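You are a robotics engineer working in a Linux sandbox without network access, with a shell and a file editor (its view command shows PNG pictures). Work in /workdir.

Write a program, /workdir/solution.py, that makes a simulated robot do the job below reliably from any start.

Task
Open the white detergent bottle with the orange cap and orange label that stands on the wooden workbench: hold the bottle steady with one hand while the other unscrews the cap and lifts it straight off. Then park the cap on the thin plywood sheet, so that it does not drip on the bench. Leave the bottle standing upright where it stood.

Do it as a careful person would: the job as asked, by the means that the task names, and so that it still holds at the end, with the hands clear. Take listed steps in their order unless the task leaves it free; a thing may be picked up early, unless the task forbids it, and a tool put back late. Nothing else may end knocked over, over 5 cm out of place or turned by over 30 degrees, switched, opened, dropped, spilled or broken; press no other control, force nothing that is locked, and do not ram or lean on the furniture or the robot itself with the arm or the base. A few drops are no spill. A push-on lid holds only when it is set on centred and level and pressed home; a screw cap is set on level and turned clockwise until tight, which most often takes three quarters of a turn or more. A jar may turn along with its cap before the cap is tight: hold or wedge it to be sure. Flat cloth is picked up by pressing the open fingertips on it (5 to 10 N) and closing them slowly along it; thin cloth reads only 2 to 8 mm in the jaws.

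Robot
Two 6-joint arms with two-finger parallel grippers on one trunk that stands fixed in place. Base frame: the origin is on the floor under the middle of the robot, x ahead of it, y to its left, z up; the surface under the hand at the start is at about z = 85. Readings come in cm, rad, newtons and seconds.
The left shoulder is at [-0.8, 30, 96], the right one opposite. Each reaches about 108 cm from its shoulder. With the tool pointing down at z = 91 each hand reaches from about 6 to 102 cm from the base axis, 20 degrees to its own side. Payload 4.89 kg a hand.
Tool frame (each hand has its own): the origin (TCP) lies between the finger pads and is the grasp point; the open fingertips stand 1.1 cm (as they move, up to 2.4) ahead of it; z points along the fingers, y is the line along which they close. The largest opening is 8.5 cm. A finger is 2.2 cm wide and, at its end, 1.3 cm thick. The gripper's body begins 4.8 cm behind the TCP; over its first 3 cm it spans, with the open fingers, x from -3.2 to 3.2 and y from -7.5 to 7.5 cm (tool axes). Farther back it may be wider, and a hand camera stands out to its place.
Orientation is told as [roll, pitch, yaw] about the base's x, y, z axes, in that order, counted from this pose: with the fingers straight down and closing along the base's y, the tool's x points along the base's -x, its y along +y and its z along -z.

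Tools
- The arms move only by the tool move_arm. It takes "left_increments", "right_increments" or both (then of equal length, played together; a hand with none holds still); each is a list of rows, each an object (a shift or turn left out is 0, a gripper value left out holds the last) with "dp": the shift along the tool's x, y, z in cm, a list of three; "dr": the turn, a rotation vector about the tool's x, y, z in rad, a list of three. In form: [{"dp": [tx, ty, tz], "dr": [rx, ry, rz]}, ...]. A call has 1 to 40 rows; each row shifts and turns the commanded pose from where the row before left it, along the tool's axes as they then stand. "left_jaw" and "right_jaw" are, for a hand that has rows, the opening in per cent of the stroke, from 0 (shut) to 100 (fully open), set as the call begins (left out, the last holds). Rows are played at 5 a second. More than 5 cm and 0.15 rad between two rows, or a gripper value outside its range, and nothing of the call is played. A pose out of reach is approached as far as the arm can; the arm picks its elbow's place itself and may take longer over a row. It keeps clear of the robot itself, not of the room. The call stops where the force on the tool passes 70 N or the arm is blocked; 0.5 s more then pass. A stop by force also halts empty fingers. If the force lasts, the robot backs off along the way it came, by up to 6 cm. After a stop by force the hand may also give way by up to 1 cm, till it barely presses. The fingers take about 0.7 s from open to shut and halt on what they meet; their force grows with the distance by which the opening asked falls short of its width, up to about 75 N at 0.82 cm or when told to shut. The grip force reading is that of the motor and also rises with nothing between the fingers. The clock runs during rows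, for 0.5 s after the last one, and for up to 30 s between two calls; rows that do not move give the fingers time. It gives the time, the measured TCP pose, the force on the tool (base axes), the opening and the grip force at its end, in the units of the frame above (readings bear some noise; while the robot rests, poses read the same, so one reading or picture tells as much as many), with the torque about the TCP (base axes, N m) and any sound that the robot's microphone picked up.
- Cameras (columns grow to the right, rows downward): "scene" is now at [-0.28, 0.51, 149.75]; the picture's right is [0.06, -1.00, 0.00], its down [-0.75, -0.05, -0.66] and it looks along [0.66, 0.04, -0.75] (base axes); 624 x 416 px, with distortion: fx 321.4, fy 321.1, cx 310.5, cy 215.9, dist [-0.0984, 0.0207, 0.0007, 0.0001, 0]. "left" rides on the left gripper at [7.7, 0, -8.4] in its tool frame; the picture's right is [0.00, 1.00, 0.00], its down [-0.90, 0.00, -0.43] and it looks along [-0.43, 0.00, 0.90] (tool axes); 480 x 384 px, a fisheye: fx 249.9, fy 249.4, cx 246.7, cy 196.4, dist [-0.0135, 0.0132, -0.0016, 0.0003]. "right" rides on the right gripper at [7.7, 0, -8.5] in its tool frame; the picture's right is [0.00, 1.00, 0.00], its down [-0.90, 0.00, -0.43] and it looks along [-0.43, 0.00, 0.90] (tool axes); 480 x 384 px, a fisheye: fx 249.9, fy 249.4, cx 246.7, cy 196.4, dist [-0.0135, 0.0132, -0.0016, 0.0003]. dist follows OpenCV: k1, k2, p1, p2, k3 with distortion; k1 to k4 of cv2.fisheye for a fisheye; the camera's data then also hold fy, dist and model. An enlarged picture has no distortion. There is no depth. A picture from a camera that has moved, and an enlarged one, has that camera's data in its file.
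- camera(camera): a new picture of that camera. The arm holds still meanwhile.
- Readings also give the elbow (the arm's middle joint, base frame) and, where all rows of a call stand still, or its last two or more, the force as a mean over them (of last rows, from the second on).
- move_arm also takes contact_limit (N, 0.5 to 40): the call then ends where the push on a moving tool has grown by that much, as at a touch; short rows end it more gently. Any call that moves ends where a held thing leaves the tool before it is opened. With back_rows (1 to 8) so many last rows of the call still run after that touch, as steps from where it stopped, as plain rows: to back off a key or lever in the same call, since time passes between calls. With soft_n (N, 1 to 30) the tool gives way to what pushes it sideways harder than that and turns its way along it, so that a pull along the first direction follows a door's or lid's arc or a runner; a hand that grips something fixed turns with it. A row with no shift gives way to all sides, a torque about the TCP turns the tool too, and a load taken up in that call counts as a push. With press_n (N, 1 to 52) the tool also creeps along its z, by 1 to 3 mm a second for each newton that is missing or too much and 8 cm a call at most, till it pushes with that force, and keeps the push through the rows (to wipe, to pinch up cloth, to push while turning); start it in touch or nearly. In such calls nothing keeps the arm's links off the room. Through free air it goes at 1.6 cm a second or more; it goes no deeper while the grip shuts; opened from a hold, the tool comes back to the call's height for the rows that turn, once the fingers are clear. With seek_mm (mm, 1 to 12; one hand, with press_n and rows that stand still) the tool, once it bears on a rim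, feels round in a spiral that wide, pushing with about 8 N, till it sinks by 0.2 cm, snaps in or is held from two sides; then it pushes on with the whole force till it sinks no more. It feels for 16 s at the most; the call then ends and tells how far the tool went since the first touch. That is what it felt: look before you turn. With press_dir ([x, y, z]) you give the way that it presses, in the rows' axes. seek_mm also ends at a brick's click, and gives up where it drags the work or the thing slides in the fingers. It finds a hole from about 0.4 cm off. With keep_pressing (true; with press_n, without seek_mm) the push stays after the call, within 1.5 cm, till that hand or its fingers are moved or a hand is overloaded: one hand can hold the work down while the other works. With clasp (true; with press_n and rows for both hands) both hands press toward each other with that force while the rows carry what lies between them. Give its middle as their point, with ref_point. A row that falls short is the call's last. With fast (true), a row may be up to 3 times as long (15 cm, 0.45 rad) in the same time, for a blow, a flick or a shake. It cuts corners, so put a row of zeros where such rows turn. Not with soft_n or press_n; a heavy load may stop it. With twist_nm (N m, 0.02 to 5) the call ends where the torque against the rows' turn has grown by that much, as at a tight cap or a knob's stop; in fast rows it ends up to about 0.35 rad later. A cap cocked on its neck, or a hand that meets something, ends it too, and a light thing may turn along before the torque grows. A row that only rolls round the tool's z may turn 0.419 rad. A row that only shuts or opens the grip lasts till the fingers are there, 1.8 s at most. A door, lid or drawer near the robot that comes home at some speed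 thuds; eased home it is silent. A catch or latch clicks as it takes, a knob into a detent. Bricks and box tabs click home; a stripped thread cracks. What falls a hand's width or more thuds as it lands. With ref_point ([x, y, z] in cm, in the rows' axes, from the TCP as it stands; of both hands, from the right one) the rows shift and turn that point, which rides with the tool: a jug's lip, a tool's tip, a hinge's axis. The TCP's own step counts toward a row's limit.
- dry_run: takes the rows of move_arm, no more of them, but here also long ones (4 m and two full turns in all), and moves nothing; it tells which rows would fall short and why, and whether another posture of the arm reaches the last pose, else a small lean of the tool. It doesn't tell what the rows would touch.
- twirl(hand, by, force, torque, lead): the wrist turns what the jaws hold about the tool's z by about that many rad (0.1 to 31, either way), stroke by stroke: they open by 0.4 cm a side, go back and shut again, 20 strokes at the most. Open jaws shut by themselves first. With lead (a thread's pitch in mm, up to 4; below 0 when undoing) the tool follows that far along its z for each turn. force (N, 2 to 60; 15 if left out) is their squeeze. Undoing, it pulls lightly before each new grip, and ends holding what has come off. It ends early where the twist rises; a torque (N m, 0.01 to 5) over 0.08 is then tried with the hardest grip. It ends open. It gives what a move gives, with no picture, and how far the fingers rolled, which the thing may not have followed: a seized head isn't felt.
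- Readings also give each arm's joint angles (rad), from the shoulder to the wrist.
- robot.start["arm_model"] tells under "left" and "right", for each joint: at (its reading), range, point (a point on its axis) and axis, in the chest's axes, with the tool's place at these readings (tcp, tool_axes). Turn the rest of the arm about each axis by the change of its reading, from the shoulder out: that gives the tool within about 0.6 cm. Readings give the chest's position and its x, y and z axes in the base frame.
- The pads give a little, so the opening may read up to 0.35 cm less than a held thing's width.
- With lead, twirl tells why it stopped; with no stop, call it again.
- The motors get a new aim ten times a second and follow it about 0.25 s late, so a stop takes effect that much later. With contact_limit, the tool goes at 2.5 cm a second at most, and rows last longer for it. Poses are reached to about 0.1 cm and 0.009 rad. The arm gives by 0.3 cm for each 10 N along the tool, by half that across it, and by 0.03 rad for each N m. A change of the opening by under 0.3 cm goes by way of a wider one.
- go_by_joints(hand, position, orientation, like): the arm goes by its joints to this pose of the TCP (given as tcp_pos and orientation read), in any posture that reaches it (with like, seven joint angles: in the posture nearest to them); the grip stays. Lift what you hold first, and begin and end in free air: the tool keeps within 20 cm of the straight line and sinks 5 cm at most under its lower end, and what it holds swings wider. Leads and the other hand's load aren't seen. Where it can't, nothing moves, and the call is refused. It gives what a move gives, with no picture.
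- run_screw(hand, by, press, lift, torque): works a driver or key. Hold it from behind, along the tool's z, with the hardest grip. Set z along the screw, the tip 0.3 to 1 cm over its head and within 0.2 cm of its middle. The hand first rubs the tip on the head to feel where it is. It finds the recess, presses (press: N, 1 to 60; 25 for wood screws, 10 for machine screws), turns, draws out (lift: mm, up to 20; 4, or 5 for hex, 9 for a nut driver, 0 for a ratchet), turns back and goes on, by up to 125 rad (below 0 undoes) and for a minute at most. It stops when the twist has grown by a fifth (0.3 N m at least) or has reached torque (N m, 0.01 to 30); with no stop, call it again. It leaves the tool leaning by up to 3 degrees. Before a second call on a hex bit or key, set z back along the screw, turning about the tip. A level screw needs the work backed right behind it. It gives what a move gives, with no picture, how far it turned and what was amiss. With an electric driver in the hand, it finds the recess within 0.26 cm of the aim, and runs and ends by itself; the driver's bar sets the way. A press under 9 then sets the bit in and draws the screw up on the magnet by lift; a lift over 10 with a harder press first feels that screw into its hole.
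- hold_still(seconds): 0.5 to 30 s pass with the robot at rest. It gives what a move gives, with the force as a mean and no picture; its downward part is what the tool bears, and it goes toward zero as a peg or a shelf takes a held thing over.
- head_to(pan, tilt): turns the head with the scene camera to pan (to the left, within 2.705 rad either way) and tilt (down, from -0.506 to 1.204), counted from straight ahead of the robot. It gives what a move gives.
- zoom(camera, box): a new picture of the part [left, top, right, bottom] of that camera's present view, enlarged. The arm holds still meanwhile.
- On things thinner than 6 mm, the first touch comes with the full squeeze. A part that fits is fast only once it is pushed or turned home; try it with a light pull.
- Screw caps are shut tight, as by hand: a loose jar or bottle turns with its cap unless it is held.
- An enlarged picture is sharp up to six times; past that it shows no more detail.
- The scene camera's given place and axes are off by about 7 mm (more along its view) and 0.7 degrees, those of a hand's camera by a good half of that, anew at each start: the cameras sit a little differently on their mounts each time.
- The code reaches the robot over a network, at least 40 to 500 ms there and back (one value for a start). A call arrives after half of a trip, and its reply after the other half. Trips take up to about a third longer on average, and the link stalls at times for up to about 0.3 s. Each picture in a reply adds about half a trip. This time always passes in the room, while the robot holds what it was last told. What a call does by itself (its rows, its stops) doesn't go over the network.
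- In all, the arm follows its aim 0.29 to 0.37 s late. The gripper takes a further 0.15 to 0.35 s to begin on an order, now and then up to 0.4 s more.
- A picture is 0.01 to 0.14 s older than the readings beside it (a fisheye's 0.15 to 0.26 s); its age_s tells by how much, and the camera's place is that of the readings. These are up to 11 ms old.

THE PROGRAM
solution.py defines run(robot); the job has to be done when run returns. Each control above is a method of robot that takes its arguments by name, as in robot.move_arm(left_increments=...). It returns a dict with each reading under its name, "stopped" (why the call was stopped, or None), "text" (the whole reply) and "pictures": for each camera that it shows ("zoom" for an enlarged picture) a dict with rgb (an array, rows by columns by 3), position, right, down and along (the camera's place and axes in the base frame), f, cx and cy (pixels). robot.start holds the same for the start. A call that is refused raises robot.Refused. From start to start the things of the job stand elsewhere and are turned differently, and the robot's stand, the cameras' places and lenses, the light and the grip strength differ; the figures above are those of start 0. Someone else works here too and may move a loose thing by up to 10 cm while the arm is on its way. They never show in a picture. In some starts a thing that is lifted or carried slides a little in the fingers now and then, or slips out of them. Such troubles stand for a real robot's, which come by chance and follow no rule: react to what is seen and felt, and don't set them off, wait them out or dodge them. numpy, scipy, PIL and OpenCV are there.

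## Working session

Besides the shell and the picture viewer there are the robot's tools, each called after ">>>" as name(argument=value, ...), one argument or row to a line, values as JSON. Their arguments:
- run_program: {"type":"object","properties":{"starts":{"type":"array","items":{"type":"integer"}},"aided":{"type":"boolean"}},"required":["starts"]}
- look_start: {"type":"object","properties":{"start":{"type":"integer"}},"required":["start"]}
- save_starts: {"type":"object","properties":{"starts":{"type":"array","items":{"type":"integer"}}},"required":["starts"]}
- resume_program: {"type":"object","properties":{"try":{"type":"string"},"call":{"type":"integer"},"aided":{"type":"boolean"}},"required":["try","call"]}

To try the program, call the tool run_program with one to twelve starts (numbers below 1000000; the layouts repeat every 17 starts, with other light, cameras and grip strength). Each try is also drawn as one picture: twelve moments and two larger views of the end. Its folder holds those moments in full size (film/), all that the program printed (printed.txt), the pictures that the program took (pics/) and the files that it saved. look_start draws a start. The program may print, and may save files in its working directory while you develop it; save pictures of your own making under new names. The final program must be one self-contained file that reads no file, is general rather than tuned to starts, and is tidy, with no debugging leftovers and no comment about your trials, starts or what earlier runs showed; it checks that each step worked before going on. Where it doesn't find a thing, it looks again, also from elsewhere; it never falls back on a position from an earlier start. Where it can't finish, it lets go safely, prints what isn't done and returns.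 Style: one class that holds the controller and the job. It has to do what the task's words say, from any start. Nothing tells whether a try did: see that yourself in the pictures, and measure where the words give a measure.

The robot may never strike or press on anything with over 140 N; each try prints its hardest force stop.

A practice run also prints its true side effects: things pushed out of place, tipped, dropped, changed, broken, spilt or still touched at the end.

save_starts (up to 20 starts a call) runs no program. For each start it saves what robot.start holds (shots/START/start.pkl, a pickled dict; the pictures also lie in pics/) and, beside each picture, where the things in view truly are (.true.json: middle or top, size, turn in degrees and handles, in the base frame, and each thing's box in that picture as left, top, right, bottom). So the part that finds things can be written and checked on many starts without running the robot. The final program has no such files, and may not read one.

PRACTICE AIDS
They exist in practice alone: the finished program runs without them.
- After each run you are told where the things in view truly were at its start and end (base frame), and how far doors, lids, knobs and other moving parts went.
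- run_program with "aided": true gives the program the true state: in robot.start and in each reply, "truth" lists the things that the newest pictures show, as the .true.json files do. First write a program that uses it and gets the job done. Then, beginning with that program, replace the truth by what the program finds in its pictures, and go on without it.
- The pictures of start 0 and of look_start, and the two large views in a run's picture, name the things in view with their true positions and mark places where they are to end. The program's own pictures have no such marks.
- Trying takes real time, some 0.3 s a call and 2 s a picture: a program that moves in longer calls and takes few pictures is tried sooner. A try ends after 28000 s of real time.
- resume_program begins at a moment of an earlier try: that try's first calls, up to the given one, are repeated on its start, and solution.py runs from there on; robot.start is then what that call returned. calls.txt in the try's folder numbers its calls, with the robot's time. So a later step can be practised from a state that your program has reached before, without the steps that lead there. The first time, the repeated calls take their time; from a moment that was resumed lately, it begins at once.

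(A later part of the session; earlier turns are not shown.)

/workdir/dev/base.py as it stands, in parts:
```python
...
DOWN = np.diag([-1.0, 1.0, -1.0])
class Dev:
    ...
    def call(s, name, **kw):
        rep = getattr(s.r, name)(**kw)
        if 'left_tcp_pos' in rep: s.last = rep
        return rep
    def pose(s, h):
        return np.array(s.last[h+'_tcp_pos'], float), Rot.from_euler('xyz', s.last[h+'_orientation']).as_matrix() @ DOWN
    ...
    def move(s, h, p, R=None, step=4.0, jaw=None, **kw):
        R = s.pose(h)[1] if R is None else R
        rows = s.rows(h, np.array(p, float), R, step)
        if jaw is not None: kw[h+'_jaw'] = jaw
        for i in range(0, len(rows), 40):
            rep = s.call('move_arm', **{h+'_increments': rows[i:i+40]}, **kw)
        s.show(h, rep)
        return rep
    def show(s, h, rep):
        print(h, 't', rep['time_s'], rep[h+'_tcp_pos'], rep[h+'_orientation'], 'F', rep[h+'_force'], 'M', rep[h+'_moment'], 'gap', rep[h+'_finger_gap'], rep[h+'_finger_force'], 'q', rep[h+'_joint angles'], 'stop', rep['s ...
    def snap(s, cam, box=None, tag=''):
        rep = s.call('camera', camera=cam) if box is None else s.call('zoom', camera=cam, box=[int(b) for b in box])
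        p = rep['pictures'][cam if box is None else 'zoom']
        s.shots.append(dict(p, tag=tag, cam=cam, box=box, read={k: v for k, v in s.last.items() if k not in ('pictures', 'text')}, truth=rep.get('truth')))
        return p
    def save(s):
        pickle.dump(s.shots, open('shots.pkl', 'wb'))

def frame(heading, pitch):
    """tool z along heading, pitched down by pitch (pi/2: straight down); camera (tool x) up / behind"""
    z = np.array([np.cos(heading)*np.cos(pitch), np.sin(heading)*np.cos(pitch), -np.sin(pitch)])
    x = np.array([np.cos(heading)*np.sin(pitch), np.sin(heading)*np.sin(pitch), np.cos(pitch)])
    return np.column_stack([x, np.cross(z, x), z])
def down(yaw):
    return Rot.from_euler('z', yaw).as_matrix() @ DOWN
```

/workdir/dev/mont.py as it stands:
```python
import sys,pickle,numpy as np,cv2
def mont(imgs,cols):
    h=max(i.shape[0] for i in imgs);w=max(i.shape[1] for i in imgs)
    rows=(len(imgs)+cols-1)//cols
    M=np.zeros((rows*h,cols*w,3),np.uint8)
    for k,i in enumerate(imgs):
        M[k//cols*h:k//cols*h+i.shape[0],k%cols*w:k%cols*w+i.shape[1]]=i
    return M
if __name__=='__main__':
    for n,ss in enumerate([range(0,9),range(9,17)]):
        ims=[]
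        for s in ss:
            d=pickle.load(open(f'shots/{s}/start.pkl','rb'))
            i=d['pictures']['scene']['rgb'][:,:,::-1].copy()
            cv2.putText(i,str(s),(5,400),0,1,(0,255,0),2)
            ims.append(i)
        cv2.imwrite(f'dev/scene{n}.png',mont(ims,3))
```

>>> run_program(
  starts=[0],
  aided=true,
)

```text
start 0: the program ran to its end; ended at 26 s after 22 calls; force stops 0; side effects: none; picture: runs/002_start0/film.png
truly, at the start (base frame, cm): detergent bottle middle [59.9, -26.6, 97.4], turned -65.0 degrees; lid middle [59.9, -26.6, 108.9], turned -65.0 degrees; plywood sheet middle [91.3, 20.7, 85.1], turned -74.0 degrees
truly, at the end (base frame, cm): detergent bottle middle [59.9, -26.6, 97.4], turned -65.0 degrees; lid middle [59.9, -26.6, 108.9], turned -65.0 degrees; plywood sheet middle [91.3, 20.7, 85.1], turned -74.0 degrees; usb connector middle [95.1, 21.3, 85.6], turned -74.0 degrees; small parts bin middle [117.7, 19.9, 108.7], turned -90.0 degrees; pin strip bag middle [120.2, 20.0, 106.5]; small parts bin middle [117.7, 30.6, 108.7], turned -90.0 degrees; wire cutters middle [80.3, 55.2, 85.5], turned -21.0 degrees; terminal block middle [112.0, 22.9, 125.6], turned -96.0 degrees; large parts bin middle [115.7, 12.4, 121.1], turned -90.0 degrees; shrink sleeve middle [114.0, 14.2, 124.3], turned -90.0 degrees; short linear bearing middle [112.3, -2.2, 116.8], turned -91.0 degrees; small parts bin middle [115.1, 12.3, 122.2], turned -90.0 degrees; shrink sleeve middle [115.5, 13.6, 123.9], turned -91.0 degrees; ball bearing middle [116.4, 1.4, 116.7], turned -24.0 degrees; ball bearing middle [116.4, 1.5, 117.9], turned -13.0 degrees
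truly, parts that move: claw finger slides from 0 (shut) to 17 (open) mm: 0 at the start, 0 to 0 on the way, 0 at the end; wrist link turns from -90 (shut) to 90 (open) degrees: 0 at the start, 0 to 0 on the way, 0 at the end; forearm link turns from -75 (shut) to 105 (open) degrees: -0 at the start, -0 to -0 on the way, -0 at the end; upper arm link turns from -90 (shut) to 90 (open) degrees: -0 at the start, -0 to -0 on the way, -0 at the end; arm power switch slides from 0 (shut) to 14 (open) mm: 0 at the start, 0 to 0 on the way, 0 at the end; curl key slides from 0 (shut) to 2 (open) mm: -0 at the start, -0 to -0 on the way, -0 at the end; home key slides from 0 (shut) to 2 (open) mm: -0 at the start, -0 to -0 on the way, -0 at the end
.0, 0.0, 0.0] F [0.1, -0.4, 0.2] M [0.01, 0.02, 0.03] gap 8.49 0.1 q [0.033, 0.148, 0.0, 1.185, 1.335, 1.571, 0.033] stop None pics []
{'position': array([ 52.28, -26.7 , 131.41]), 'right': array([0.   , 1.   , 0.001]), 'down': array([ 9.022e-01, -4.000e-04,  4.313e-01]), 'along': array([ 4.313e-01,  9.000e-04, -9.022e-01]), 'f': 527.2, 'cx': 258.0, 'cy': 307.2, 'age_s': 0.204, 'rgb': (480, 480, 3), 'tag': '', 'cam': 'right', 'box': [140, 90, 340, 250], 'truth': [{'name': 'detergent bottle', 'centre': [59.9, -26.6, 97.4], 'size': [10.0, 6.2, 24.8], 'yaw': -65.0, 'tilt': 0, 'foot_top_z': [85.0, 109.8]}, {'name': 'lid', 'centre': [59.9, -26.6, 108.9], 'size': [4.0, 4.0, 2.4], 'yaw': -65.0, 'tilt': 0, 'foot_top_z': [107.7, 110.1]}, {'name': 'plywood sheet', 'centre': [91.3, 20.7, 85.1], 'size': [33.3, 35.4, 0.3], 'yaw': -74.0, 'tilt': 0, 'foot_top_z': [85.0, 85.3]}, {'name': 'claw finger', 'centre': [90.9, -56.0, 122.7], 'moves': 'slides', 'axis': [1.0, 0.0, 0.0], 'now': 0.0, 'shut_open': [0.0, 1.7]}, {'name': 'wrist link', 'centre': [92.1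, -56.0, 119.6], 'handles': [[92.0, -56.0, 119.7]], 'moves': 'turns', 'axis': [-1.0, 0.0, 0.0], 'pivot': [92.0, -56.0, 117.0], 'now': 0.0, 'shut_open': [-90.0, 90.0]}, {'name': 'forearm link', 'centre': [92.0, -56.0, 111.7], 'handles': [[92.0, -56.0, 111.0]], 'moves': 'turns', 'axis': [-1.0, 0.0, 0.0], 'pivot': [92.0, -56.0, 106.5], 'now': -0.0, 'shut_open': [-75.0, 105.0]}]}
right t 11.2 [67.59, -26.62, 116.84] [0.0, 0.001, 0.0] F [-0.6, -0.4, 1.0] M [-0.02, -0.01, -0.01] gap 8.49 0.0 q [0.031, 0.316, 0.0, 1.136, 1.45, 1.571, 0.031] stop None pics []
right t 13.2 [59.98, -26.46, 114.77] [0.0, 0.0, 0.0] F [-0.2, -0.3, -0.4] M [0.02, 0.02, 0.0] gap 8.49 0.1 q [0.04, 0.127, 0.0, 1.424, 1.55, 1.571, 0.04] stop None pics []
right t 16.4 [59.93, -26.64, 114.96] [0.002, -0.002, 1.496] F [0.4, -0.3, 0.5] M [-0.03, -0.03, -0.02] gap 8.49 0.1 q [0.035, 0.126, 0.0, 1.419, 1.543, 1.569, -1.461] stop None pics []
right t 19.7 [59.85, -26.57, 124.87] [0.003, -0.002, 0.002] F [0.4, -0.1, 0.7] M [-0.01, -0.03, -0.01] gap 8.49 0.1 q [0.037, 0.159, 0.0, 1.126, 1.286, 1.567, 0.035] stop None pics []
left t 24.1 [74.92, 18.18, 112.02] [0.0, 0.0, 0.0] F [-0.2, -0.1, -0.3] M [-0.01, 0.01, 0.03] gap 8.51 0.1 q [0.148, 0.564, 0.0, 0.897, 1.461, 1.571, 0.148] stop None pics []
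left t 25.8 [81.92, 18.14, 100.01] [0.0, 0.002, 0.0] F [0.3, 0.2, -0.4] M [-0.04, 0.01, 0.0] gap 8.51 0.1 q [0.136, 0.763, 0.0, 0.873, 1.634, 1.571, 0.136] stop None pics []
```

```bash
cd /workdir; ls -R runs/002_start0 | head -60; head -c 6000 runs/002_start0/printed.txt; cat runs/002_start0/calls.txt | cut -c1-200
```

```text
runs/002_start0:
calls.txt
film
film.png
pics
printed.txt
shots.pkl
solution.py

runs/002_start0/film:
00_0s.png
01_5s.png
02_5s.png
03_6s.png
04_6s.png
05_11s.png
06_11s.png
07_16s.png
08_16s.png
09_24s.png
10_24s.png
11_26s.png

runs/002_start0/pics:
000_left.json
000_left.png
000_right.json
000_right.png
000_scene.json
000_scene.png
003_scene.json
003_scene.png
004_zoom.json
004_zoom.png
005_zoom.json
005_zoom.png
007_scene.json
007_scene.png
008_zoom.json
008_zoom.png
010_right.json
010_right.png
011_zoom.json
011_zoom.png
014_right.json
014_right.png
016_right.json
016_right.png
019_right.json
019_right.png
023_left.json
023_left.png
025_left.json
025_left.png
/workdir/runs/002_start0
[{'name': 'detergent bottle', 'centre': [59.9, -26.6, 97.4], 'size': [10.0, 6.2, 24.8], 'yaw': -65.0, 'tilt': 0, 'foot_top_z': [85.0, 109.8]}, {'name': 'lid', 'centre': [59.9, -26.6, 108.9], 'size': [4.0, 4.0, 2.4], 'yaw': -65.0, 'tilt': 0, 'foot_top_z': [107.7, 110.1]}, {'name': 'plywood sheet', 'centre': [91.3, 20.7, 85.1], 'size': [33.3, 35.4, 0.3], 'yaw': -74.0, 'tilt': 0, 'foot_top_z': [85.0, 85.3]}]
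left t 2.7 [29.99, 44.84, 125.05] [-0.003, -0.002, 0.0] F [0.2, -0.6, 0.9] M [-0.02, -0.01, 0.01] gap 8.51 0.2 q [-0.712, -0.614, 0.0, 1.693, 1.077, 1.567, -0.712] stop None pics []
time_s: 2.7
left_tcp_pos: [29.99, 44.84, 125.05]
left_orientation: [-0.003, -0.002, 0.0]
left_force: [0.2, -0.6, 0.9]
left_moment: [-0.02, -0.01, 0.01]
left_finger_gap: 8.51
left_finger_force: 0.2
left_joint angles: [-0.712, -0.614, 0.0, 1.693, 1.077, 1.567, -0.712]
left_elbow: [-12.0, 25.55, 130.85]
right_tcp_pos: [45.16, -33.18, 127.72]
right_orientation: [0.0, 0.0, 0.0]
right_force: [-0.2, -1.4, -0.7]
right_moment: [0.01, -0.02, -0.01]
right_finger_gap: 8.49
right_finger_force: 0.1
right_joint angles: [-0.119, -0.206, 0.0, 1.403, 1.197, 1.571, -0.119]
right_elbow: [-2.43, -40.29, 137.71]
left joints allow a turn about the tool's z of: [2.269, -3.665]
chest position: [-0.02, -0.02, 96.01]
chest axes: [[1.0, 0.0, 0.0], [0.0, 1.0, 0.0001], [0.0, -0.0001, 1.0]]
head pan, tilt: [0.061, 0.853] dict_keys(['stopped', 'text', 'time_s', 'left_tcp_pos', 'left_orientation', 'left_force', 'left_moment', 'left_finger_gap', 'left_finger_force', 'left_joint angles', 'left_elbow', 'right_tcp_pos', 'right_orientation', 'right_force', 'right_moment', 'right_finger_gap', 'right_finger_force', 'right_joint angles', 'right_elbow', "left joints allow a turn about the tool's z of", 'chest position', 'chest axes', 'head pan, tilt', 'truth', 'pictures'])
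right t 4.6 [29.95, -49.91, 127.97] [0.004, -0.004, 0.0] F [-0.3, 0.5, -1.1] M [0.0, 0.04, 0.02] gap 8.49 0.0 q [-0.885, -0.555, 0.0, 1.588, 1.033, 1.566, -0.885] stop None pics []
{'position': array([ -0.27,   0.51, 149.75]), 'right': array([ 0.0609, -0.9981,  0.    ]), 'down': array([-0.7522, -0.0459, -0.6573]), 'along': array([ 0.6561,  0.04  , -0.7536]), 'f': 1167.2, 'cx': -115.6, 'cy': 342.8, 'age_s': 0.018, 'rgb': (414, 624, 3), 'tag': '', 'cam': 'scene', 'box': [370, 125, 480, 235], 'truth': [{'name': 'detergent bottle', 'centre': [59.9, -26.6, 97.4], 'size': [10.0, 6.2, 24.8], 'yaw': -65.0, 'tilt': 0, 'foot_top_z': [85.0, 109.8]}, {'name': 'lid', 'centre': [59.9, -26.6, 108.9], 'size': [4.0, 4.0, 2.4], 'yaw': -65.0, 'tilt': 0, 'foot_top_z': [107.7, 110.1]}, {'name': 'plywood sheet', 'centre': [91.3, 20.7, 85.1], 'size': [33.3, 35.4, 0.3], 'yaw': -74.0, 'tilt': 0, 'foot_top_z': [85.0, 85.3]}]}
time_s: 6.0
left_tcp_pos: [30.02, 44.88, 125.05]
left_orientation: [0.0, 0.0, 0.0]
left_force: [0.8, -0.1, 0.5]
left_moment: [0.02, -0.01, 0.0]
left_finger_gap: 8.51
left_finger_force: 0.1
left_joint angles: [-0.707, -0.613, 0.0, 1.693, 1.08, 1.571, -0.707]
left_elbow: [-12.09, 25.76, 130.59]
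right_tcp_pos: [29.98, -49.93, 127.97]
right_orientation: [0.0, 0.0, 0.0]
right_force: [0.2, -0.5, -0.1]
right_moment: [0.02, -0.01, -0.02]
right_finger_gap: 8.49
right_finger_force: 0.0
right_joint angles: [-0.88, -0.553, 0.0, 1.588, 1.035, 1.571, -0.88]
right_elbow: [-7.85, -24.52, 132.42]
chest position: [-0.02, -0.01, 96.01]
chest axes: [[1.0, 0.0, 0.0], [0.0, 1.0, 0.0], [0.0, 0.0, 1.0]]
head pan, tilt: [0.199, 0.621] []
right t 9.8 [59.93, -26.76, 123.01] [0.0, 0.0, 0.0] F [0.1, -0.4, 0.2] M [0.01, 0.02, 0.03] gap 8.49 0.1 q [0.033, 0.148, 0.0, 1.185, 1.335, 1.571, 0.033] stop None pics []
{'position': array([ 52.28, -26.7 , 131.41]), 'right': array([0.   , 1.   , 0.001]), 'down': array([ 9.022e-01, -4.000e-04,  4.313e-01]), 'along': array([ 4.313e-01,  9.000e-04, -9.022e-01]), 'f': 527.2, 'cx': 258.0, 'cy': 307.2, 'age_s': 0.204, 'rgb': (480, 480, 3), 'tag': '', 'cam': 'right', 'box': [140, 90, 340, 250], 'truth': [{'name': 'detergent bottle', 'centre': [59.9, -26.6, 97.4], 'size': [10.0, 6.2, 24.8], 'yaw': -65.0, 'tilt': 0, 'foot_top_z': [85.0, 109.8]}, {'name': 'lid', 'centre': [59.9, -26.6, 108.9], 'size': [4.0, 4.0, 2.4], 'yaw': -65.0, 'tilt': 0, 'foot_top_z': [107.7, 110.1]}, {'name': 'plywood sheet', 'centre': [91.3, 20.7, 85.1], 'size': [33.3, 35.4, 0.3], 'yaw': -74.0, 'tilt': 0, 'foot_top_z': [85.0, 85.3]}, {'name': 'claw finger', 'centre': [90.9, -56.0, 122.7], 'moves': 'slides', 'axis': [1.0, 0.0, 0.0], 'now': 0.0, 'shut_open': [0.0, 1.7]}, {'name': 'wrist link', 'centre': [92.1, -56.0, 119.6], 'handles': [[92.0, -56.0, 119.7]], 'moves': 'turns', 'axis': [-1.0, 0.0, 0.0], 'pivot': [92.0, -56.0, 117.0], 'now': 0.0, 'shut_open': [-90.0, 90.0]}, {'name': 'forearm link', 'centre': [92.0, -56.0, 111.7], 'handles': [[92.0, -56.0, 111.0]], 'moves': 'turns', 'axis':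 [-1.0, 0.0, 0.0], 'pivot': [92.0, -56.0, 106.5], 'now': -0.0, 'shut_open': [-75.0, 105.0]}]}
right t 11.2 [67.59, -26.62, 116.84] [0.0, 0.001, 0.0] F [-0.6, -0.4, 1.0] M [-0.02, -0.01, -0.01] gap 8.49 0.0 q [0.031, 0.316, 0.0, 1.136, 1.45, 1.571, 0.031] stop None pics []
right t 13.2 [59.98, -26.46, 114.77] [0.0, 0.0, 0.0] F [-0.2, -0.3, -0.4] M [0.02, 0.02, 0.0] gap 8.49 0.1 q [0.04, 0.127, 0.0, 1.424, 1.55, 1.571, 0.04] stop None pics []
right t 16.4 [59.93, -26.64, 114.96] [0.002, -0.002, 1.496] F [0.4, -0.3, 0.5] M [-0.03, -0.03, -0.02] gap 8.49 0.1 q [0.035, 0.126, 0.0, 1.419, 1.543, 1.569, -1.461] stop None pics []
right t 19.7 [59.85, -26.57, 124.87] [0.003, -0.002, 0.002] F [0.4, -0.1, 0.7] M [-0.01, -0.03, -0.01] gap 8.49 0.1 q [0.037, 0.159, 0.0, 1.126, 1.286, 1.567, 0.035] stop None pics []
left t 24.1 [74.92, 18.18, 112.02] [0.0, 0.0, 0.0] F [-0.2, -0.1, -0.3] M [-0.01, 0.01, 0.03] gap 8.51 0.1 q [0.148, 0.564, 0.0, 0.897, 1.461, 1.571, 0.148] stop None pics []
left t 25.8 [81.92, 18.14, 100.01] [0.0, 0.002, 0.0] F [0.3, 0.2, -0.4] M [-0.04, 0.01, 0.0] gap 8.51 0.1 q [0.136, 0.763, 0.0, 0.81 2.7 s move_arm
2 4.6 s move_arm
3 4.6 s camera
4 4.7 s zoom
5 4.8 s zoom
6 6.0 s head_to
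7 6.1 s camera
8 6.2 s zoom
9 9.8 s move_arm
10 9.8 s camera
11 9.9 s zoom
12 11.2 s move_arm
13 11.2 s camera
14 13.2 s move_arm
15 13.3 s camera
16 16.4 s move_arm
17 16.5 s camera
18 19.7 s move_arm
19 24.1 s move_arm
20 24.1 s camera
21 25.8 s move_arm
22 25.9 s camera
```

View /workdir/runs/002_start0/film.png

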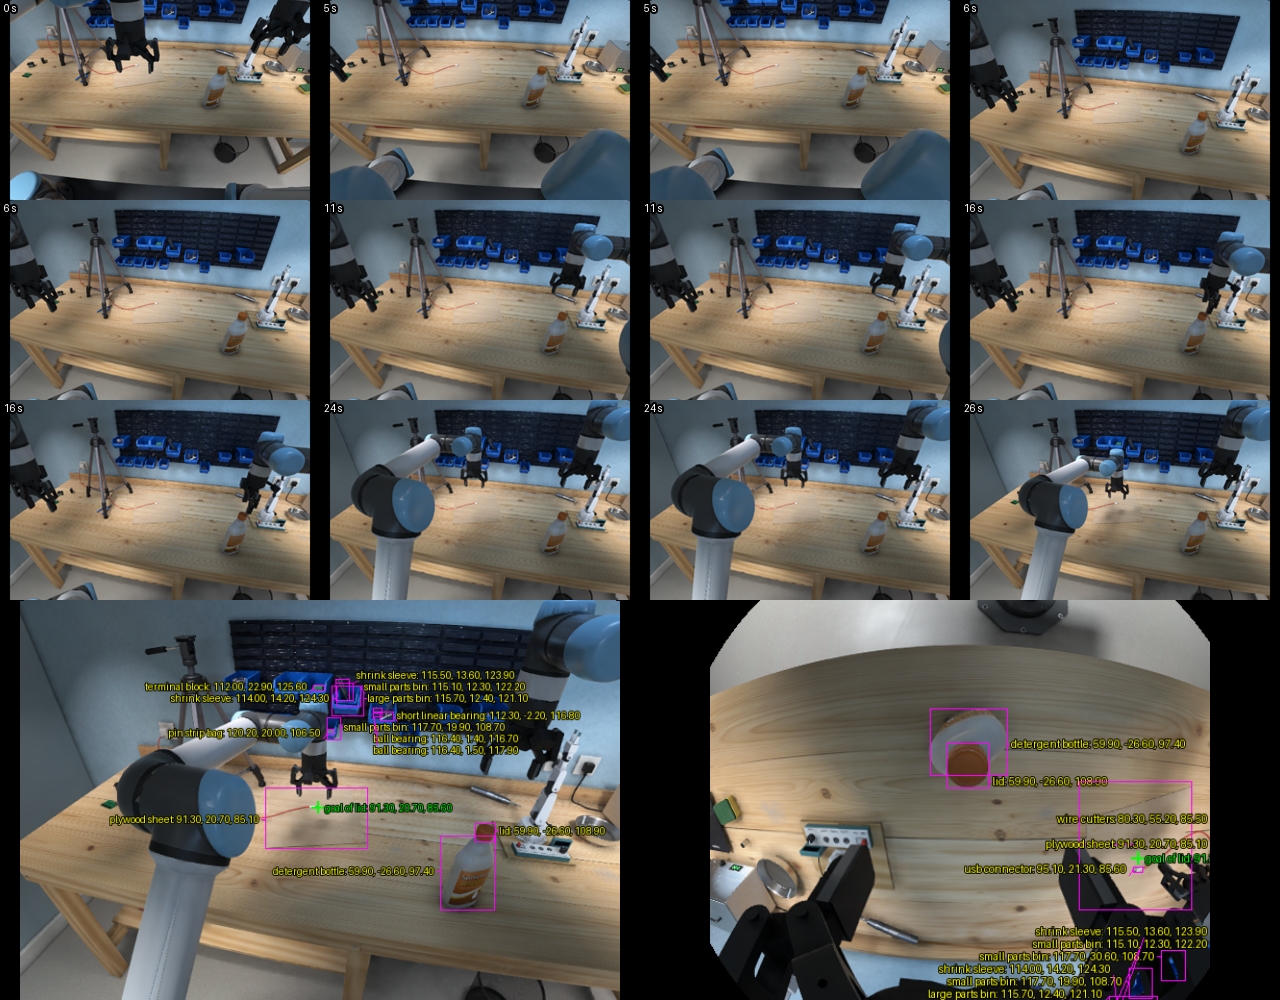

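```bash
cd /workdir; python3 -c "
import pickle,cv2,sys
sys.path.insert(0,'dev')
from mont import mont
S=pickle.load(open('runs/002_start0/shots.pkl','rb'))
cv2.imwrite('dev/a.png',mont([S[i]['rgb'][:,:,::-1] for i in (1,2,3,4)],2))
cv2.imwrite('dev/b.png',mont([S[i]['rgb'][:,:,::-1] for i in (5,6,7,8,9,10,11)],4))
"
```

```text
(no output)
```

View /workdir/dev/a.png

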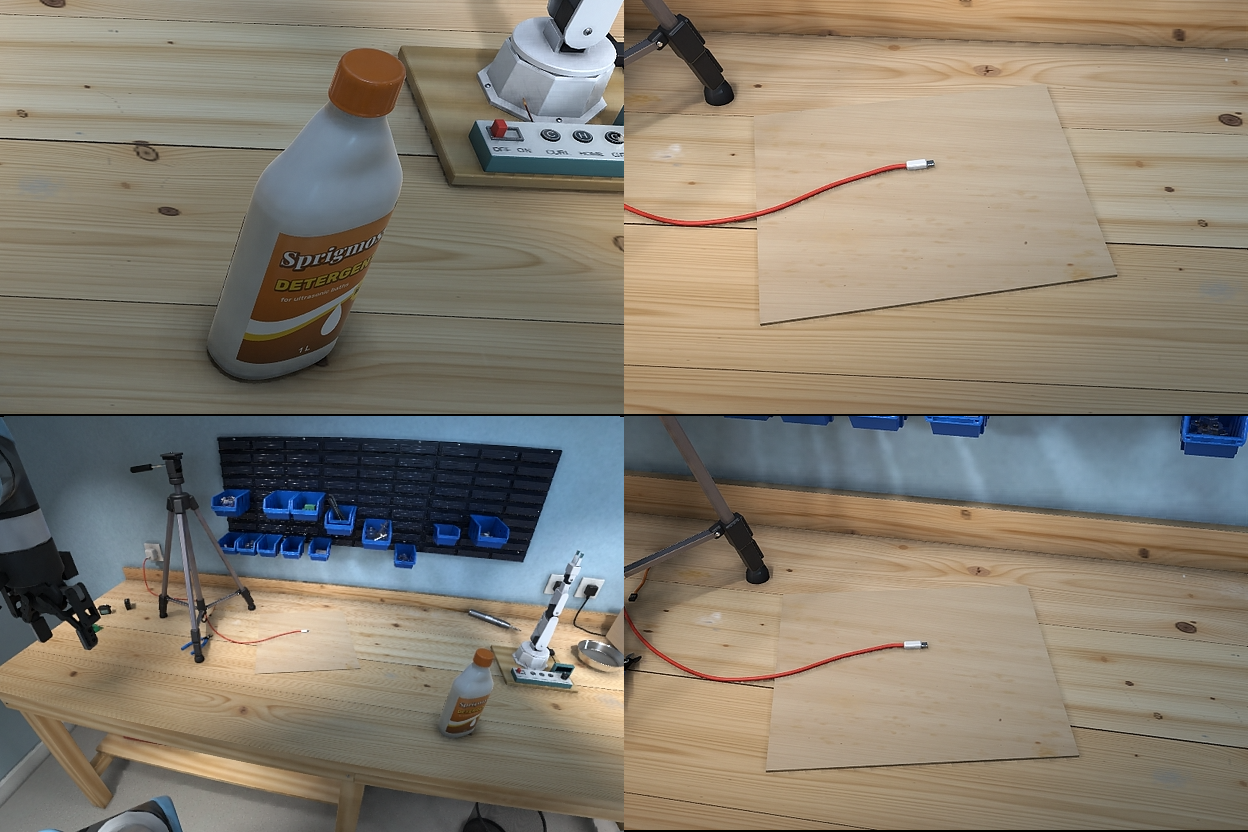

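View /workdir/dev/b.png

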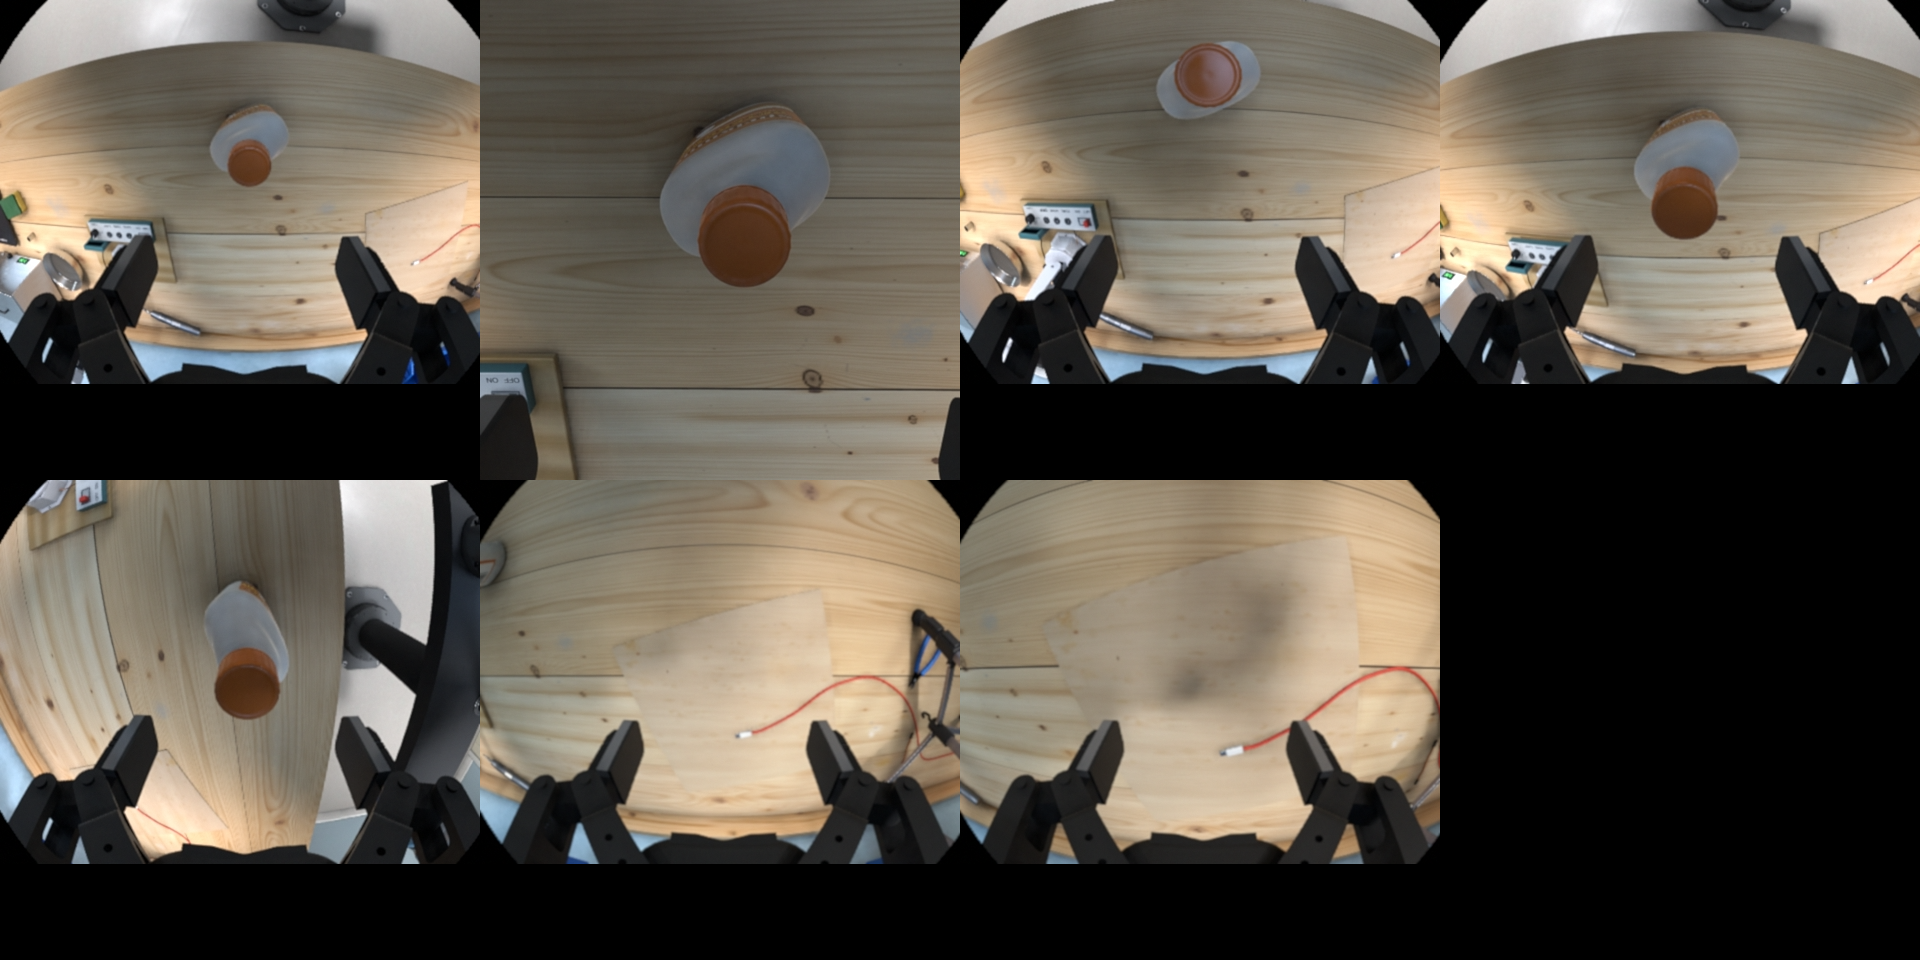

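```bash
cd /workdir; cat > dev/kin.py <<'E'
import numpy as np, pickle
from scipy.spatial.transform import Rotation as Rot
from base import frame, down, DOWN
UP=np.array([0,0,1.0])
def rot(a,t): return Rot.from_rotvec(np.asarray(a)*t).as_matrix()
def fk(m,q,chest=np.array([0,0,96.0])):
    R=np.eye(3);t=np.zeros(3);pts=[]
    for i in range(7):
        p=np.array(m['point'][i]);a=np.array(m['axis'][i])
        pts.append(R@p+t+chest)
        if i==2: continue
        Ri=rot(a/np.linalg.norm(a),q[i]-m['at'][i])
        t=t+R@(p-Ri@p);R=R@Ri
    return R@np.array(m['tcp'])+t+chest,R@np.array(m['tool_axes']).T,np.array(pts)
L1,L2,D4,D5,D6=42.5,39.2,13.4,10.0,24.2
def ik(hand,p,R,flip):
    s=1 if hand=='left' else -1
    base=np.array([6,42*s,96.0]);z=R[:,2]
    w=p-D6*z-base
    r=np.hypot(w[0],w[1])
    if r<D4+1: return None
    h=np.arctan2(w[1],w[0])+s*np.arcsin(D4/r)
    e=np.array([np.cos(h),np.sin(h),0]);n=np.array([-e[1],e[0],0])
    d=np.cross(z,n);sn=np.linalg.norm(d)
    if sn<1e-3: return None
    d=d/sn*flip
    q6=np.arctan2(sn*flip,-s*(z@n))
    phi=np.arctan2(-d[2],d@e)
    w1=w-D5*d
    a,b=w1@e,w1[2]
    c=(a*a+b*b-L1**2-L2**2)/(2*L1*L2)
    if abs(c)>1: return None
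    q4=np.arccos(c)
    q2=np.arctan2(a,b)-np.arctan2(L2*np.sin(q4),L1+L2*c)
    q5=(q2+q4-phi+1.152+0.18)%(2*np.pi)-1.152-0.18
    q7=-s*np.arctan2(np.cross(-d,R[:,0])@z,-d@R[:,0])
    return np.array([-s*h,q2,0,q4,q5,q6,q7])
if __name__=='__main__':
    d=pickle.load(open('shots/0/start.pkl','rb'))
    rng=np.random.default_rng(0)
    for hand in('left','right'):
        m=d['arm_model'][hand]
        for k in range(6):
            q=np.array([rng.uniform(-1,1),rng.uniform(0,1),0,rng.uniform(.3,1.5),rng.uniform(-1,4),rng.uniform(-2.5,2.5),rng.uniform(-3,3)])
            p,R,_=fk(m,q)
            print(hand,np.round(q,2),np.round(ik(hand,p,R,np.sign(q[5]))-q,3))
E
cd dev; ln -sfn ../shots shots; ln -sfn ../runs runs; python3 kin.py
cat > feas.py <<'E'
from kin import *
import json
for s in range(17):
    t=json.load(open(f'shots/{s}/pics/000_scene.true.json'))['things']
    c=np.array(t[0]['centre']);yaw=t[0]['yaw']
    print(s,c[:2],yaw%180)
    for k in (0,180):
        hd=np.radians((yaw+k+180)%360-180)
        for flip in(1,-1):
            out=[]
            for pitch in (0,10,20,30,40):
                R=frame(hd,np.radians(pitch))
                p=np.array([c[0]-1.5*np.cos(hd),c[1]-1.5*np.sin(hd),98])
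                q=ik('left',p,R,flip)
                if q is None: out.append('        -          ');continue
                w1z=96+L1*np.cos(q[1])+L2*np.cos(q[1]+q[3])
                out.append(f'e{q[3]:.2f} w{q[5]:+.2f} z{w1z:4.0f}  ')
            if any('e' in o for o in out): print('   ',int(np.degrees(hd)),flip,'\t',*out)
E
python3 feas.py
```

```text
left [ 0.27  0.27  0.    0.35 -0.92  1.57  2.48] [ 0.     0.     0.    -0.001 -0.    -0.    -0.   ]
left [ 0.21  0.73  0.    0.95  3.68  1.58 -2.98] [ 0.  0.  0. -0. -0. -0. -0.]
left [ 0.71  0.03  0.    1.18 -0.12  1.82  0.25] [ 0.  0.  0. -0. -0. -0. -0.]
left [-0.4   0.42  0.    0.33 -0.38  0.85  0.88] [ 0.  0.  0. -0. -0. -0. -0.]
left [0.23 0.38 0.   1.5  3.9  0.93 0.9 ] [ 0.  0.  0. -0.  0. -0. -0.]
left [ 0.38  0.39  0.    0.46  2.61  0.13 -1.14] [ 0.     0.     0.    -0.001  0.    -0.     0.   ]
right [-0.03  0.89  0.    1.42  0.79  0.36 -1.07] [ 0. -0.  0.  0. -0. -0.  0.]
right [ 0.19  0.34  0.    0.77  3.45 -1.36  0.74] [ 0. -0.  0.  0.  0.  0.  0.]
right [-0.83  0.83  0.    1.24  0.2   1.88 -2.65] [-0. -0.  0.  0. -0.  0.  0.]
right [-0.33  0.15  0.    0.84  2.98 -1.35 -2.69] [ 0. -0.  0.  0.  0.  0.  0.]
right [-0.19  0.2   0.    0.41  1.9  -1.01  1.03] [ 0.     0.     0.    -0.001 -0.     0.     0.   ]
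right [-0.6   0.94  0.    0.74 -0.47  0.65  2.56] [-0.    -0.001  0.     0.001  0.     0.     0.   ]
0 [ 59.9 -26.6] 115.0
    -65 1 	 e1.44 w+1.03 z  88   e1.51 w+1.04 z  92   e1.54 w+1.08 z  97   e1.53 w+1.13 z 102   e1.47 w+1.20 z 106  
    -65 -1 	 e1.41 w-1.03 z 108   e1.29 w-1.04 z 112   e1.12 w-1.08 z 115   e0.92 w-1.13 z 118   e0.64 w-1.20 z 121  
1 [ 62.5 -22.2] 131.0
    -49 1 	 e1.53 w+1.34 z  88   e1.60 w+1.34 z  92   e1.62 w+1.36 z  97   e1.61 w+1.38 z 101   e1.55 w+1.41 z 106  
    -49 -1 	 e1.51 w-1.34 z 108   e1.40 w-1.34 z 112   e1.25 w-1.36 z 116   e1.06 w-1.38 z 119   e0.82 w-1.41 z 121  
2 [ 72.  -27.9] 5.0
    5 1 	         -           e0.54 w+2.53 z  93   e0.70 w+2.46 z  98   e0.73 w+2.35 z 103   e0.69 w+2.23 z 108  
3 [ 64.3 -30.2] 157.0
    -23 1 	 e1.07 w+2.04 z  88   e1.16 w+2.03 z  92   e1.21 w+2.00 z  97   e1.20 w+1.96 z 102   e1.15 w+1.90 z 106  
    -23 -1 	 e1.04 w-2.04 z 108   e0.88 w-2.03 z 112   e0.66 w-2.00 z 116   e0.24 w-1.96 z 119           -          
4 [ 74.9 -29.4] 131.0
    -49 1 	 e0.94 w+1.32 z  88   e1.04 w+1.32 z  92   e1.07 w+1.34 z  97   e1.05 w+1.36 z 102   e0.97 w+1.39 z 106  
    -49 -1 	 e0.91 w-1.32 z 108   e0.74 w-1.32 z 112   e0.43 w-1.34 z 116           -                   -          
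5 [ 51.1 -11.2] 134.0
    -46 1 	 e2.04 w+1.36 z  88   e2.10 w+1.37 z  92   e2.12 w+1.38 z  97   e2.10 w+1.41 z 101   e2.05 w+1.43 z 106  
    -46 -1 	 e2.01 w-1.36 z 108   e1.92 w-1.37 z 112   e1.80 w-1.38 z 116   e1.65 w-1.41 z 119   e1.50 w-1.43 z 121  
6 [ 50.1 -30.1] 24.0
    24 1 	         -           e0.86 w+2.97 z 103   e0.85 w+2.79 z 106   e0.83 w+2.62 z 110   e0.81 w+2.44 z 113  
7 [ 64.9 -32.4] 90.0
    -90 1 	 e0.77 w+0.51 z  88   e0.97 w+0.54 z  93   e1.07 w+0.63 z  98   e1.07 w+0.74 z 103   e1.00 w+0.87 z 108  
    -90 -1 	 e0.74 w-0.51 z 108   e0.36 w-0.54 z 112           -                   -                   -          
8 [ 57. -22.] 146.0
    -34 1 	 e1.60 w+1.78 z  88   e1.67 w+1.77 z  92   e1.69 w+1.76 z  97   e1.68 w+1.74 z 101   e1.63 w+1.71 z 106  
    -34 -1 	 e1.58 w-1.78 z 108   e1.47 w-1.77 z 112   e1.34 w-1.76 z 116   e1.16 w-1.74 z 119   e0.96 w-1.71 z 121  
9 [ 54.2 -18. ] 22.0
    22 1 	 e0.93 w+3.01 z  88   e1.32 w+2.92 z  96   e1.36 w+2.76 z 102   e1.35 w+2.59 z 107   e1.32 w+2.42 z 111  
    22 -1 	 e0.90 w-3.01 z 108   e0.20 w-2.92 z 108           -                   -                   -          
    -158 1 	         -                   -                   -           e0.18 w+0.85 z 118   e0.47 w+0.93 z 120  
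10 [ 60.2 -29.5] 115.0
    -65 1 	 e1.35 w+1.07 z  88   e1.42 w+1.08 z  92   e1.46 w+1.11 z  97   e1.44 w+1.16 z 102   e1.38 w+1.22 z 106  
    -65 -1 	 e1.32 w-1.07 z 108   e1.19 w-1.08 z 112   e1.02 w-1.11 z 116   e0.79 w-1.16 z 118   e0.43 w-1.22 z 121  
11 [55.3 -5. ] 166.0
    -14 1 	 e1.94 w+2.07 z  88   e2.01 w+2.06 z  92   e2.04 w+2.03 z  97   e2.04 w+1.97 z 102   e2.00 w+1.91 z 106  
    -14 -1 	 e1.91 w-2.07 z 108   e1.81 w-2.06 z 112   e1.70 w-2.03 z 116   e1.56 w-1.97 z 118   e1.42 w-1.91 z 121  
12 [56.5  3.1] 16.0
    -164 1 	 e0.16 w+1.06 z 108   e0.42 w+1.06 z 112   e0.60 w+1.08 z 115   e0.76 w+1.11 z 118   e0.91 w+1.16 z 121  
    -164 -1 	 e0.27 w-1.06 z  88           -                   -                   -                   -          
    16 1 	 e1.78 w+2.65 z  88   e1.90 w+2.62 z  93   e1.96 w+2.53 z  98   e1.98 w+2.41 z 103   e1.95 w+2.26 z 108  
    16 -1 	 e1.75 w-2.65 z 108   e1.61 w-2.62 z 112   e1.49 w-2.53 z 114   e1.39 w-2.41 z 117   e1.29 w-2.26 z 119  
13 [ 74.5 -32.7] 99.0
    -81 1 	 e0.35 w+0.64 z  88   e0.64 w+0.67 z  93   e0.75 w+0.73 z  98   e0.75 w+0.83 z 103   e0.67 w+0.94 z 107  
    -81 -1 	 e0.27 w-0.64 z 108           -                   -                   -                   -          
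14 [ 51.9 -46.1] 161.0
    -19 1 	         -           e0.48 w+2.36 z  93   e0.63 w+2.31 z  97   e0.66 w+2.23 z 102   e0.60 w+2.13 z 107  
15 [ 61.5 -21.4] 125.0
    -55 1 	 e1.57 w+1.19 z  88   e1.64 w+1.19 z  92   e1.66 w+1.22 z  97   e1.65 w+1.26 z 102   e1.59 w+1.30 z 106  
    -55 -1 	 e1.55 w-1.19 z 108   e1.44 w-1.19 z 112   e1.29 w-1.22 z 116   e1.11 w-1.26 z 119   e0.88 w-1.30 z 121  
16 [ 49.7 -27.1] 7.0
    7 1 	 e0.89 w+2.84 z  88   e1.16 w+2.79 z  94   e1.26 w+2.67 z 100   e1.27 w+2.52 z 105   e1.24 w+2.36 z 110  
    7 -1 	 e0.86 w-2.84 z 108   e0.44 w-2.79 z 111           -                   -                   -          
```

```bash
cd /workdir; cat >> dev/base.py <<'E'
def side(heading, pitch):
    """as frame(), with the camera underneath"""
    return frame(heading, pitch) @ np.diag([-1.0, -1.0, 1.0])
E
cat dev/base.py > solution.py; cat >> solution.py <<'E'

def run(robot):
    d = Dev(robot)
    def T(rep=None):
        return {t['name']: t for t in (rep or d.last)['truth']}
    def tr():
        d.snap('scene'); t = {t['name']: t for t in d.shots[-1]['truth']}
        print('   truth', *[(n, t[n]['centre'], t[n]['yaw'], t[n]['tilt']) for n in ('detergent bottle', 'lid') if n in t])
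    t = T()
    c = np.array(t['lid']['centre']); yaw = np.radians((t['lid']['yaw']+135) % 180-135)
    d.move('right', [c[0]+5, c[1], 124], down(0))
    u = np.array([np.cos(yaw), np.sin(yaw), 0])
    R = side(yaw, np.radians(20))
    g = np.array([c[0], c[1], 97.5]) - 1.8*u
    d.move('left', g-14*u+[0,0,18], R)
    d.move('left', g-14*u, R); d.snap('left'); d.snap('right'); tr()
    d.move('left', g, R, step=1.0, contact_limit=6); d.snap('left'); d.snap('right'); tr()
    rep = d.call('move_arm', left_increments=[{}]*6, left_jaw=0); d.show('left', rep); d.snap('left'); d.snap('right'); tr()
    d.move('right', c+[0,0,8], down(0), jaw=70)
    d.move('right', c+[0,0,1.2], down(0), step=1, contact_limit=6); d.snap('right'); tr()
    for k in range(6):
        rep = d.call('twirl', hand='right', by=-3.0, force=40, lead=-3, torque=2.0)
        print(rep['text'].split('left_tcp_pos')[0], rep['text'].split('head pan')[1]); d.show('right', rep); d.show('left', rep); tr()
        if rep['right_finger_gap'] < 4.2: break
    d.snap('right')
    p = d.pose('right')[0]
    d.move('right', p+[0,0,6], step=0.5, contact_limit=10); d.snap('right'); d.snap('left'); tr()
    d.snap('scene', [370,105,480,235])
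    d.save()
E
```

```text
(no output)
```

>>> run_program(
  starts=[0],
  aided=true,
)

```text
start 0: the program ran to its end; ended at 71 s after 28 calls; force stops 0; side effects: detergent is still touched; detergent/cap is still touched; picture: runs/003_start0/film.png
truly, at the start (base frame, cm): detergent bottle middle [59.9, -26.6, 97.4], turned -65.0 degrees; lid middle [59.9, -26.6, 108.9], turned -65.0 degrees; plywood sheet middle [91.3, 20.7, 85.1], turned -74.0 degrees
truly, at the end (base frame, cm): detergent bottle middle [59.8, -26.7, 97.4], turned -65.0 degrees; lid middle [59.8, -26.7, 115.8], turned -80.0 degrees; plywood sheet middle [91.3, 20.7, 85.1], turned -74.0 degrees; arm power switch middle [82.8, -48.7, 89.0], slid to 0.0 (shut 0.0, open 1.4); curl key middle [82.9, -53.3, 88.4], slid to -0.0 (shut 0.0, open 0.2); home key middle [82.9, -56.0, 88.4], slid to -0.0 (shut 0.0, open 0.2); grip key middle [82.9, -58.7, 88.4], slid to -0.0 (shut 0.0, open 0.2); claw finger middle [90.9, -56.0, 122.7], slid to 0.0 (shut 0.0, open 1.7); wrist link middle [92.1, -56.0, 119.6], turned to 0.0 degrees (shut -90.0, open 90.0); forearm link middle [92.0, -56.0, 111.7], turned to -0.0 degrees (shut -75.0, open 105.0); white robot arm middle [89.3, -56.0, 88.1], turned -90.0 degrees; turn dial middle [82.3, -62.5, 89.3], turned to 0.0 degrees (shut -70.0, open 70.0)
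truly, parts that move: claw finger slides from 0 (shut) to 17 (open) mm: 0 at the start, 0 to 0 on the way, 0 at the end; wrist link turns from -90 (shut) to 90 (open) degrees: 0 at the start, 0 to 0 on the way, 0 at the end; forearm link turns from -75 (shut) to 105 (open) degrees: -0 at the start, -0 to -0 on the way, -0 at the end; turn dial turns from -70 (shut) to 70 (open) degrees: 0 at the start, 0 to 0 on the way, 0 at the end; home key slides from 0 (shut) to 2 (open) mm: -0 at the start, -0 to -0 on the way, -0 at the end; upper arm link turns from -90 (shut) to 90 (open) degrees: -0 at the start, -0 to -0 on the way, -0 at the end; curl key slides from 0 (shut) to 2 (open) mm: -0 at the start, -0 to -0 on the way, -0 at the end; grip key slides from 0 (shut) to 2 (open) mm: -0 at the start, -0 to -0 on the way, -0 at the end
.3 [58.99, -25.04, 97.45] [-0.012, -1.222, -1.12] F [0.7, 0.5, 0.7] M [-0.02, 0.01, 0.03] gap 8.51 0.1 q [0.607, 0.824, 0.0, 1.557, 3.553, 1.077, -0.192] stop None pics []
   truth ('detergent bottle', [59.9, -26.6, 97.4], -65.0, 0) ('lid', [59.9, -26.6, 108.9], -65.0, 0)
left t 17.2 [59.02, -25.02, 97.47] [-0.017, -1.224, -1.126] F [0.3, 0.0, -0.2] M [-0.01, 0.05, 0.02] gap 6.17 73.1 q [0.604, 0.824, 0.0, 1.555, 3.55, 1.066, -0.195] stop None pics []
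   truth ('detergent bottle', [59.8, -26.7, 97.4], -65.0, 0) ('lid', [59.7, -26.7, 109.0], -65.0, 0)
right t 19.7 [60.15, -26.58, 116.87] [0.0, 0.0, 0.0] F [0.7, -0.9, -1.0] M [0.0, 0.03, 0.02] gap 5.9 0.0 q [0.037, 0.133, 0.0, 1.363, 1.496, 1.571, 0.038] stop None pics []
right t 23.1 [59.87, -26.57, 110.09] [0.0, 0.0, 0.0] F [-0.2, -0.9, -0.5] M [0.03, 0.01, -0.02] gap 5.9 0.0 q [0.037, 0.127, 0.0, 1.541, 1.669, 1.571, 0.038] stop None pics []
   truth ('detergent bottle', [59.8, -26.7, 97.4], -65.0, 0) ('lid', [59.7, -26.7, 109.0], -65.0, 0)
time_s: 47.8
 , tilt: [0.061, 0.853]
fingers rolled: -3.002
strokes: 3
right t 47.8 [59.79, -26.75, 110.37] [-0.003, 0.002, 0.909] F [0.5, 0.3, -0.8] M [0.02, 0.02, -0.04] gap 5.88 0.0 q [0.037, 0.122, 0.0, 1.541, 1.667, 1.574, -0.873] stop None pics []
left t 47.8 [59.04, -25.07, 97.46] [-0.038, -1.222, -1.096] F [0.1, -0.2, -0.3] M [0.01, -0.02, -0.04] gap 6.17 73.3 q [0.606, 0.824, 0.0, 1.553, 3.548, 1.073, -0.185] stop None pics []
   truth ('detergent bottle', [59.8, -26.7, 97.4], -65.0, 0) ('lid', [59.8, -26.7, 109.1], 105.0, 0)
time_s: 67.1
 , tilt: [0.061, 0.853]
fingers rolled: -3.002
strokes: 3
stopped: it has come off its thread and is still held
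right t 67.1 [59.81, -26.74, 111.09] [-0.009, 0.0, 1.819] F [0.3, 0.0, -0.5] M [0.02, 0.01, -0.03] gap 3.92 74.8 q [0.033, 0.119, 0.0, 1.529, 1.656, 1.569, -1.785] stop it has come off its thread and is still held pics []
left t 67.1 [59.03, -25.07, 97.46] [-0.038, -1.222, -1.096] F [-0.6, -0.1, 0.5] M [0.04, 0.02, 0.0] gap 6.17 73.5 q [0.606, 0.824, 0.0, 1.553, 3.548, 1.073, -0.185] stop it has come off its thread and is still held pics []
   truth ('detergent bottle', [59.8, -26.7, 97.4], -65.0, 0) ('lid', [59.8, -26.7, 109.8], -83.0, 1)
right t 70.7 [59.75, -26.72, 117.05] [-0.009, 0.0, 1.819] F [0.2, 0.5, 0.8] M [0.02, 0.03, 0.01] gap 3.92 75.0 q [0.035, 0.117, 0.0, 1.377, 1.503, 1.569, -1.784] stop None pics []
   truth ('detergent bottle', [59.8, -26.7, 97.4], -65.0, 0) ('lid', [59.8, -26.7, 115.8], -80.0, 1)
```

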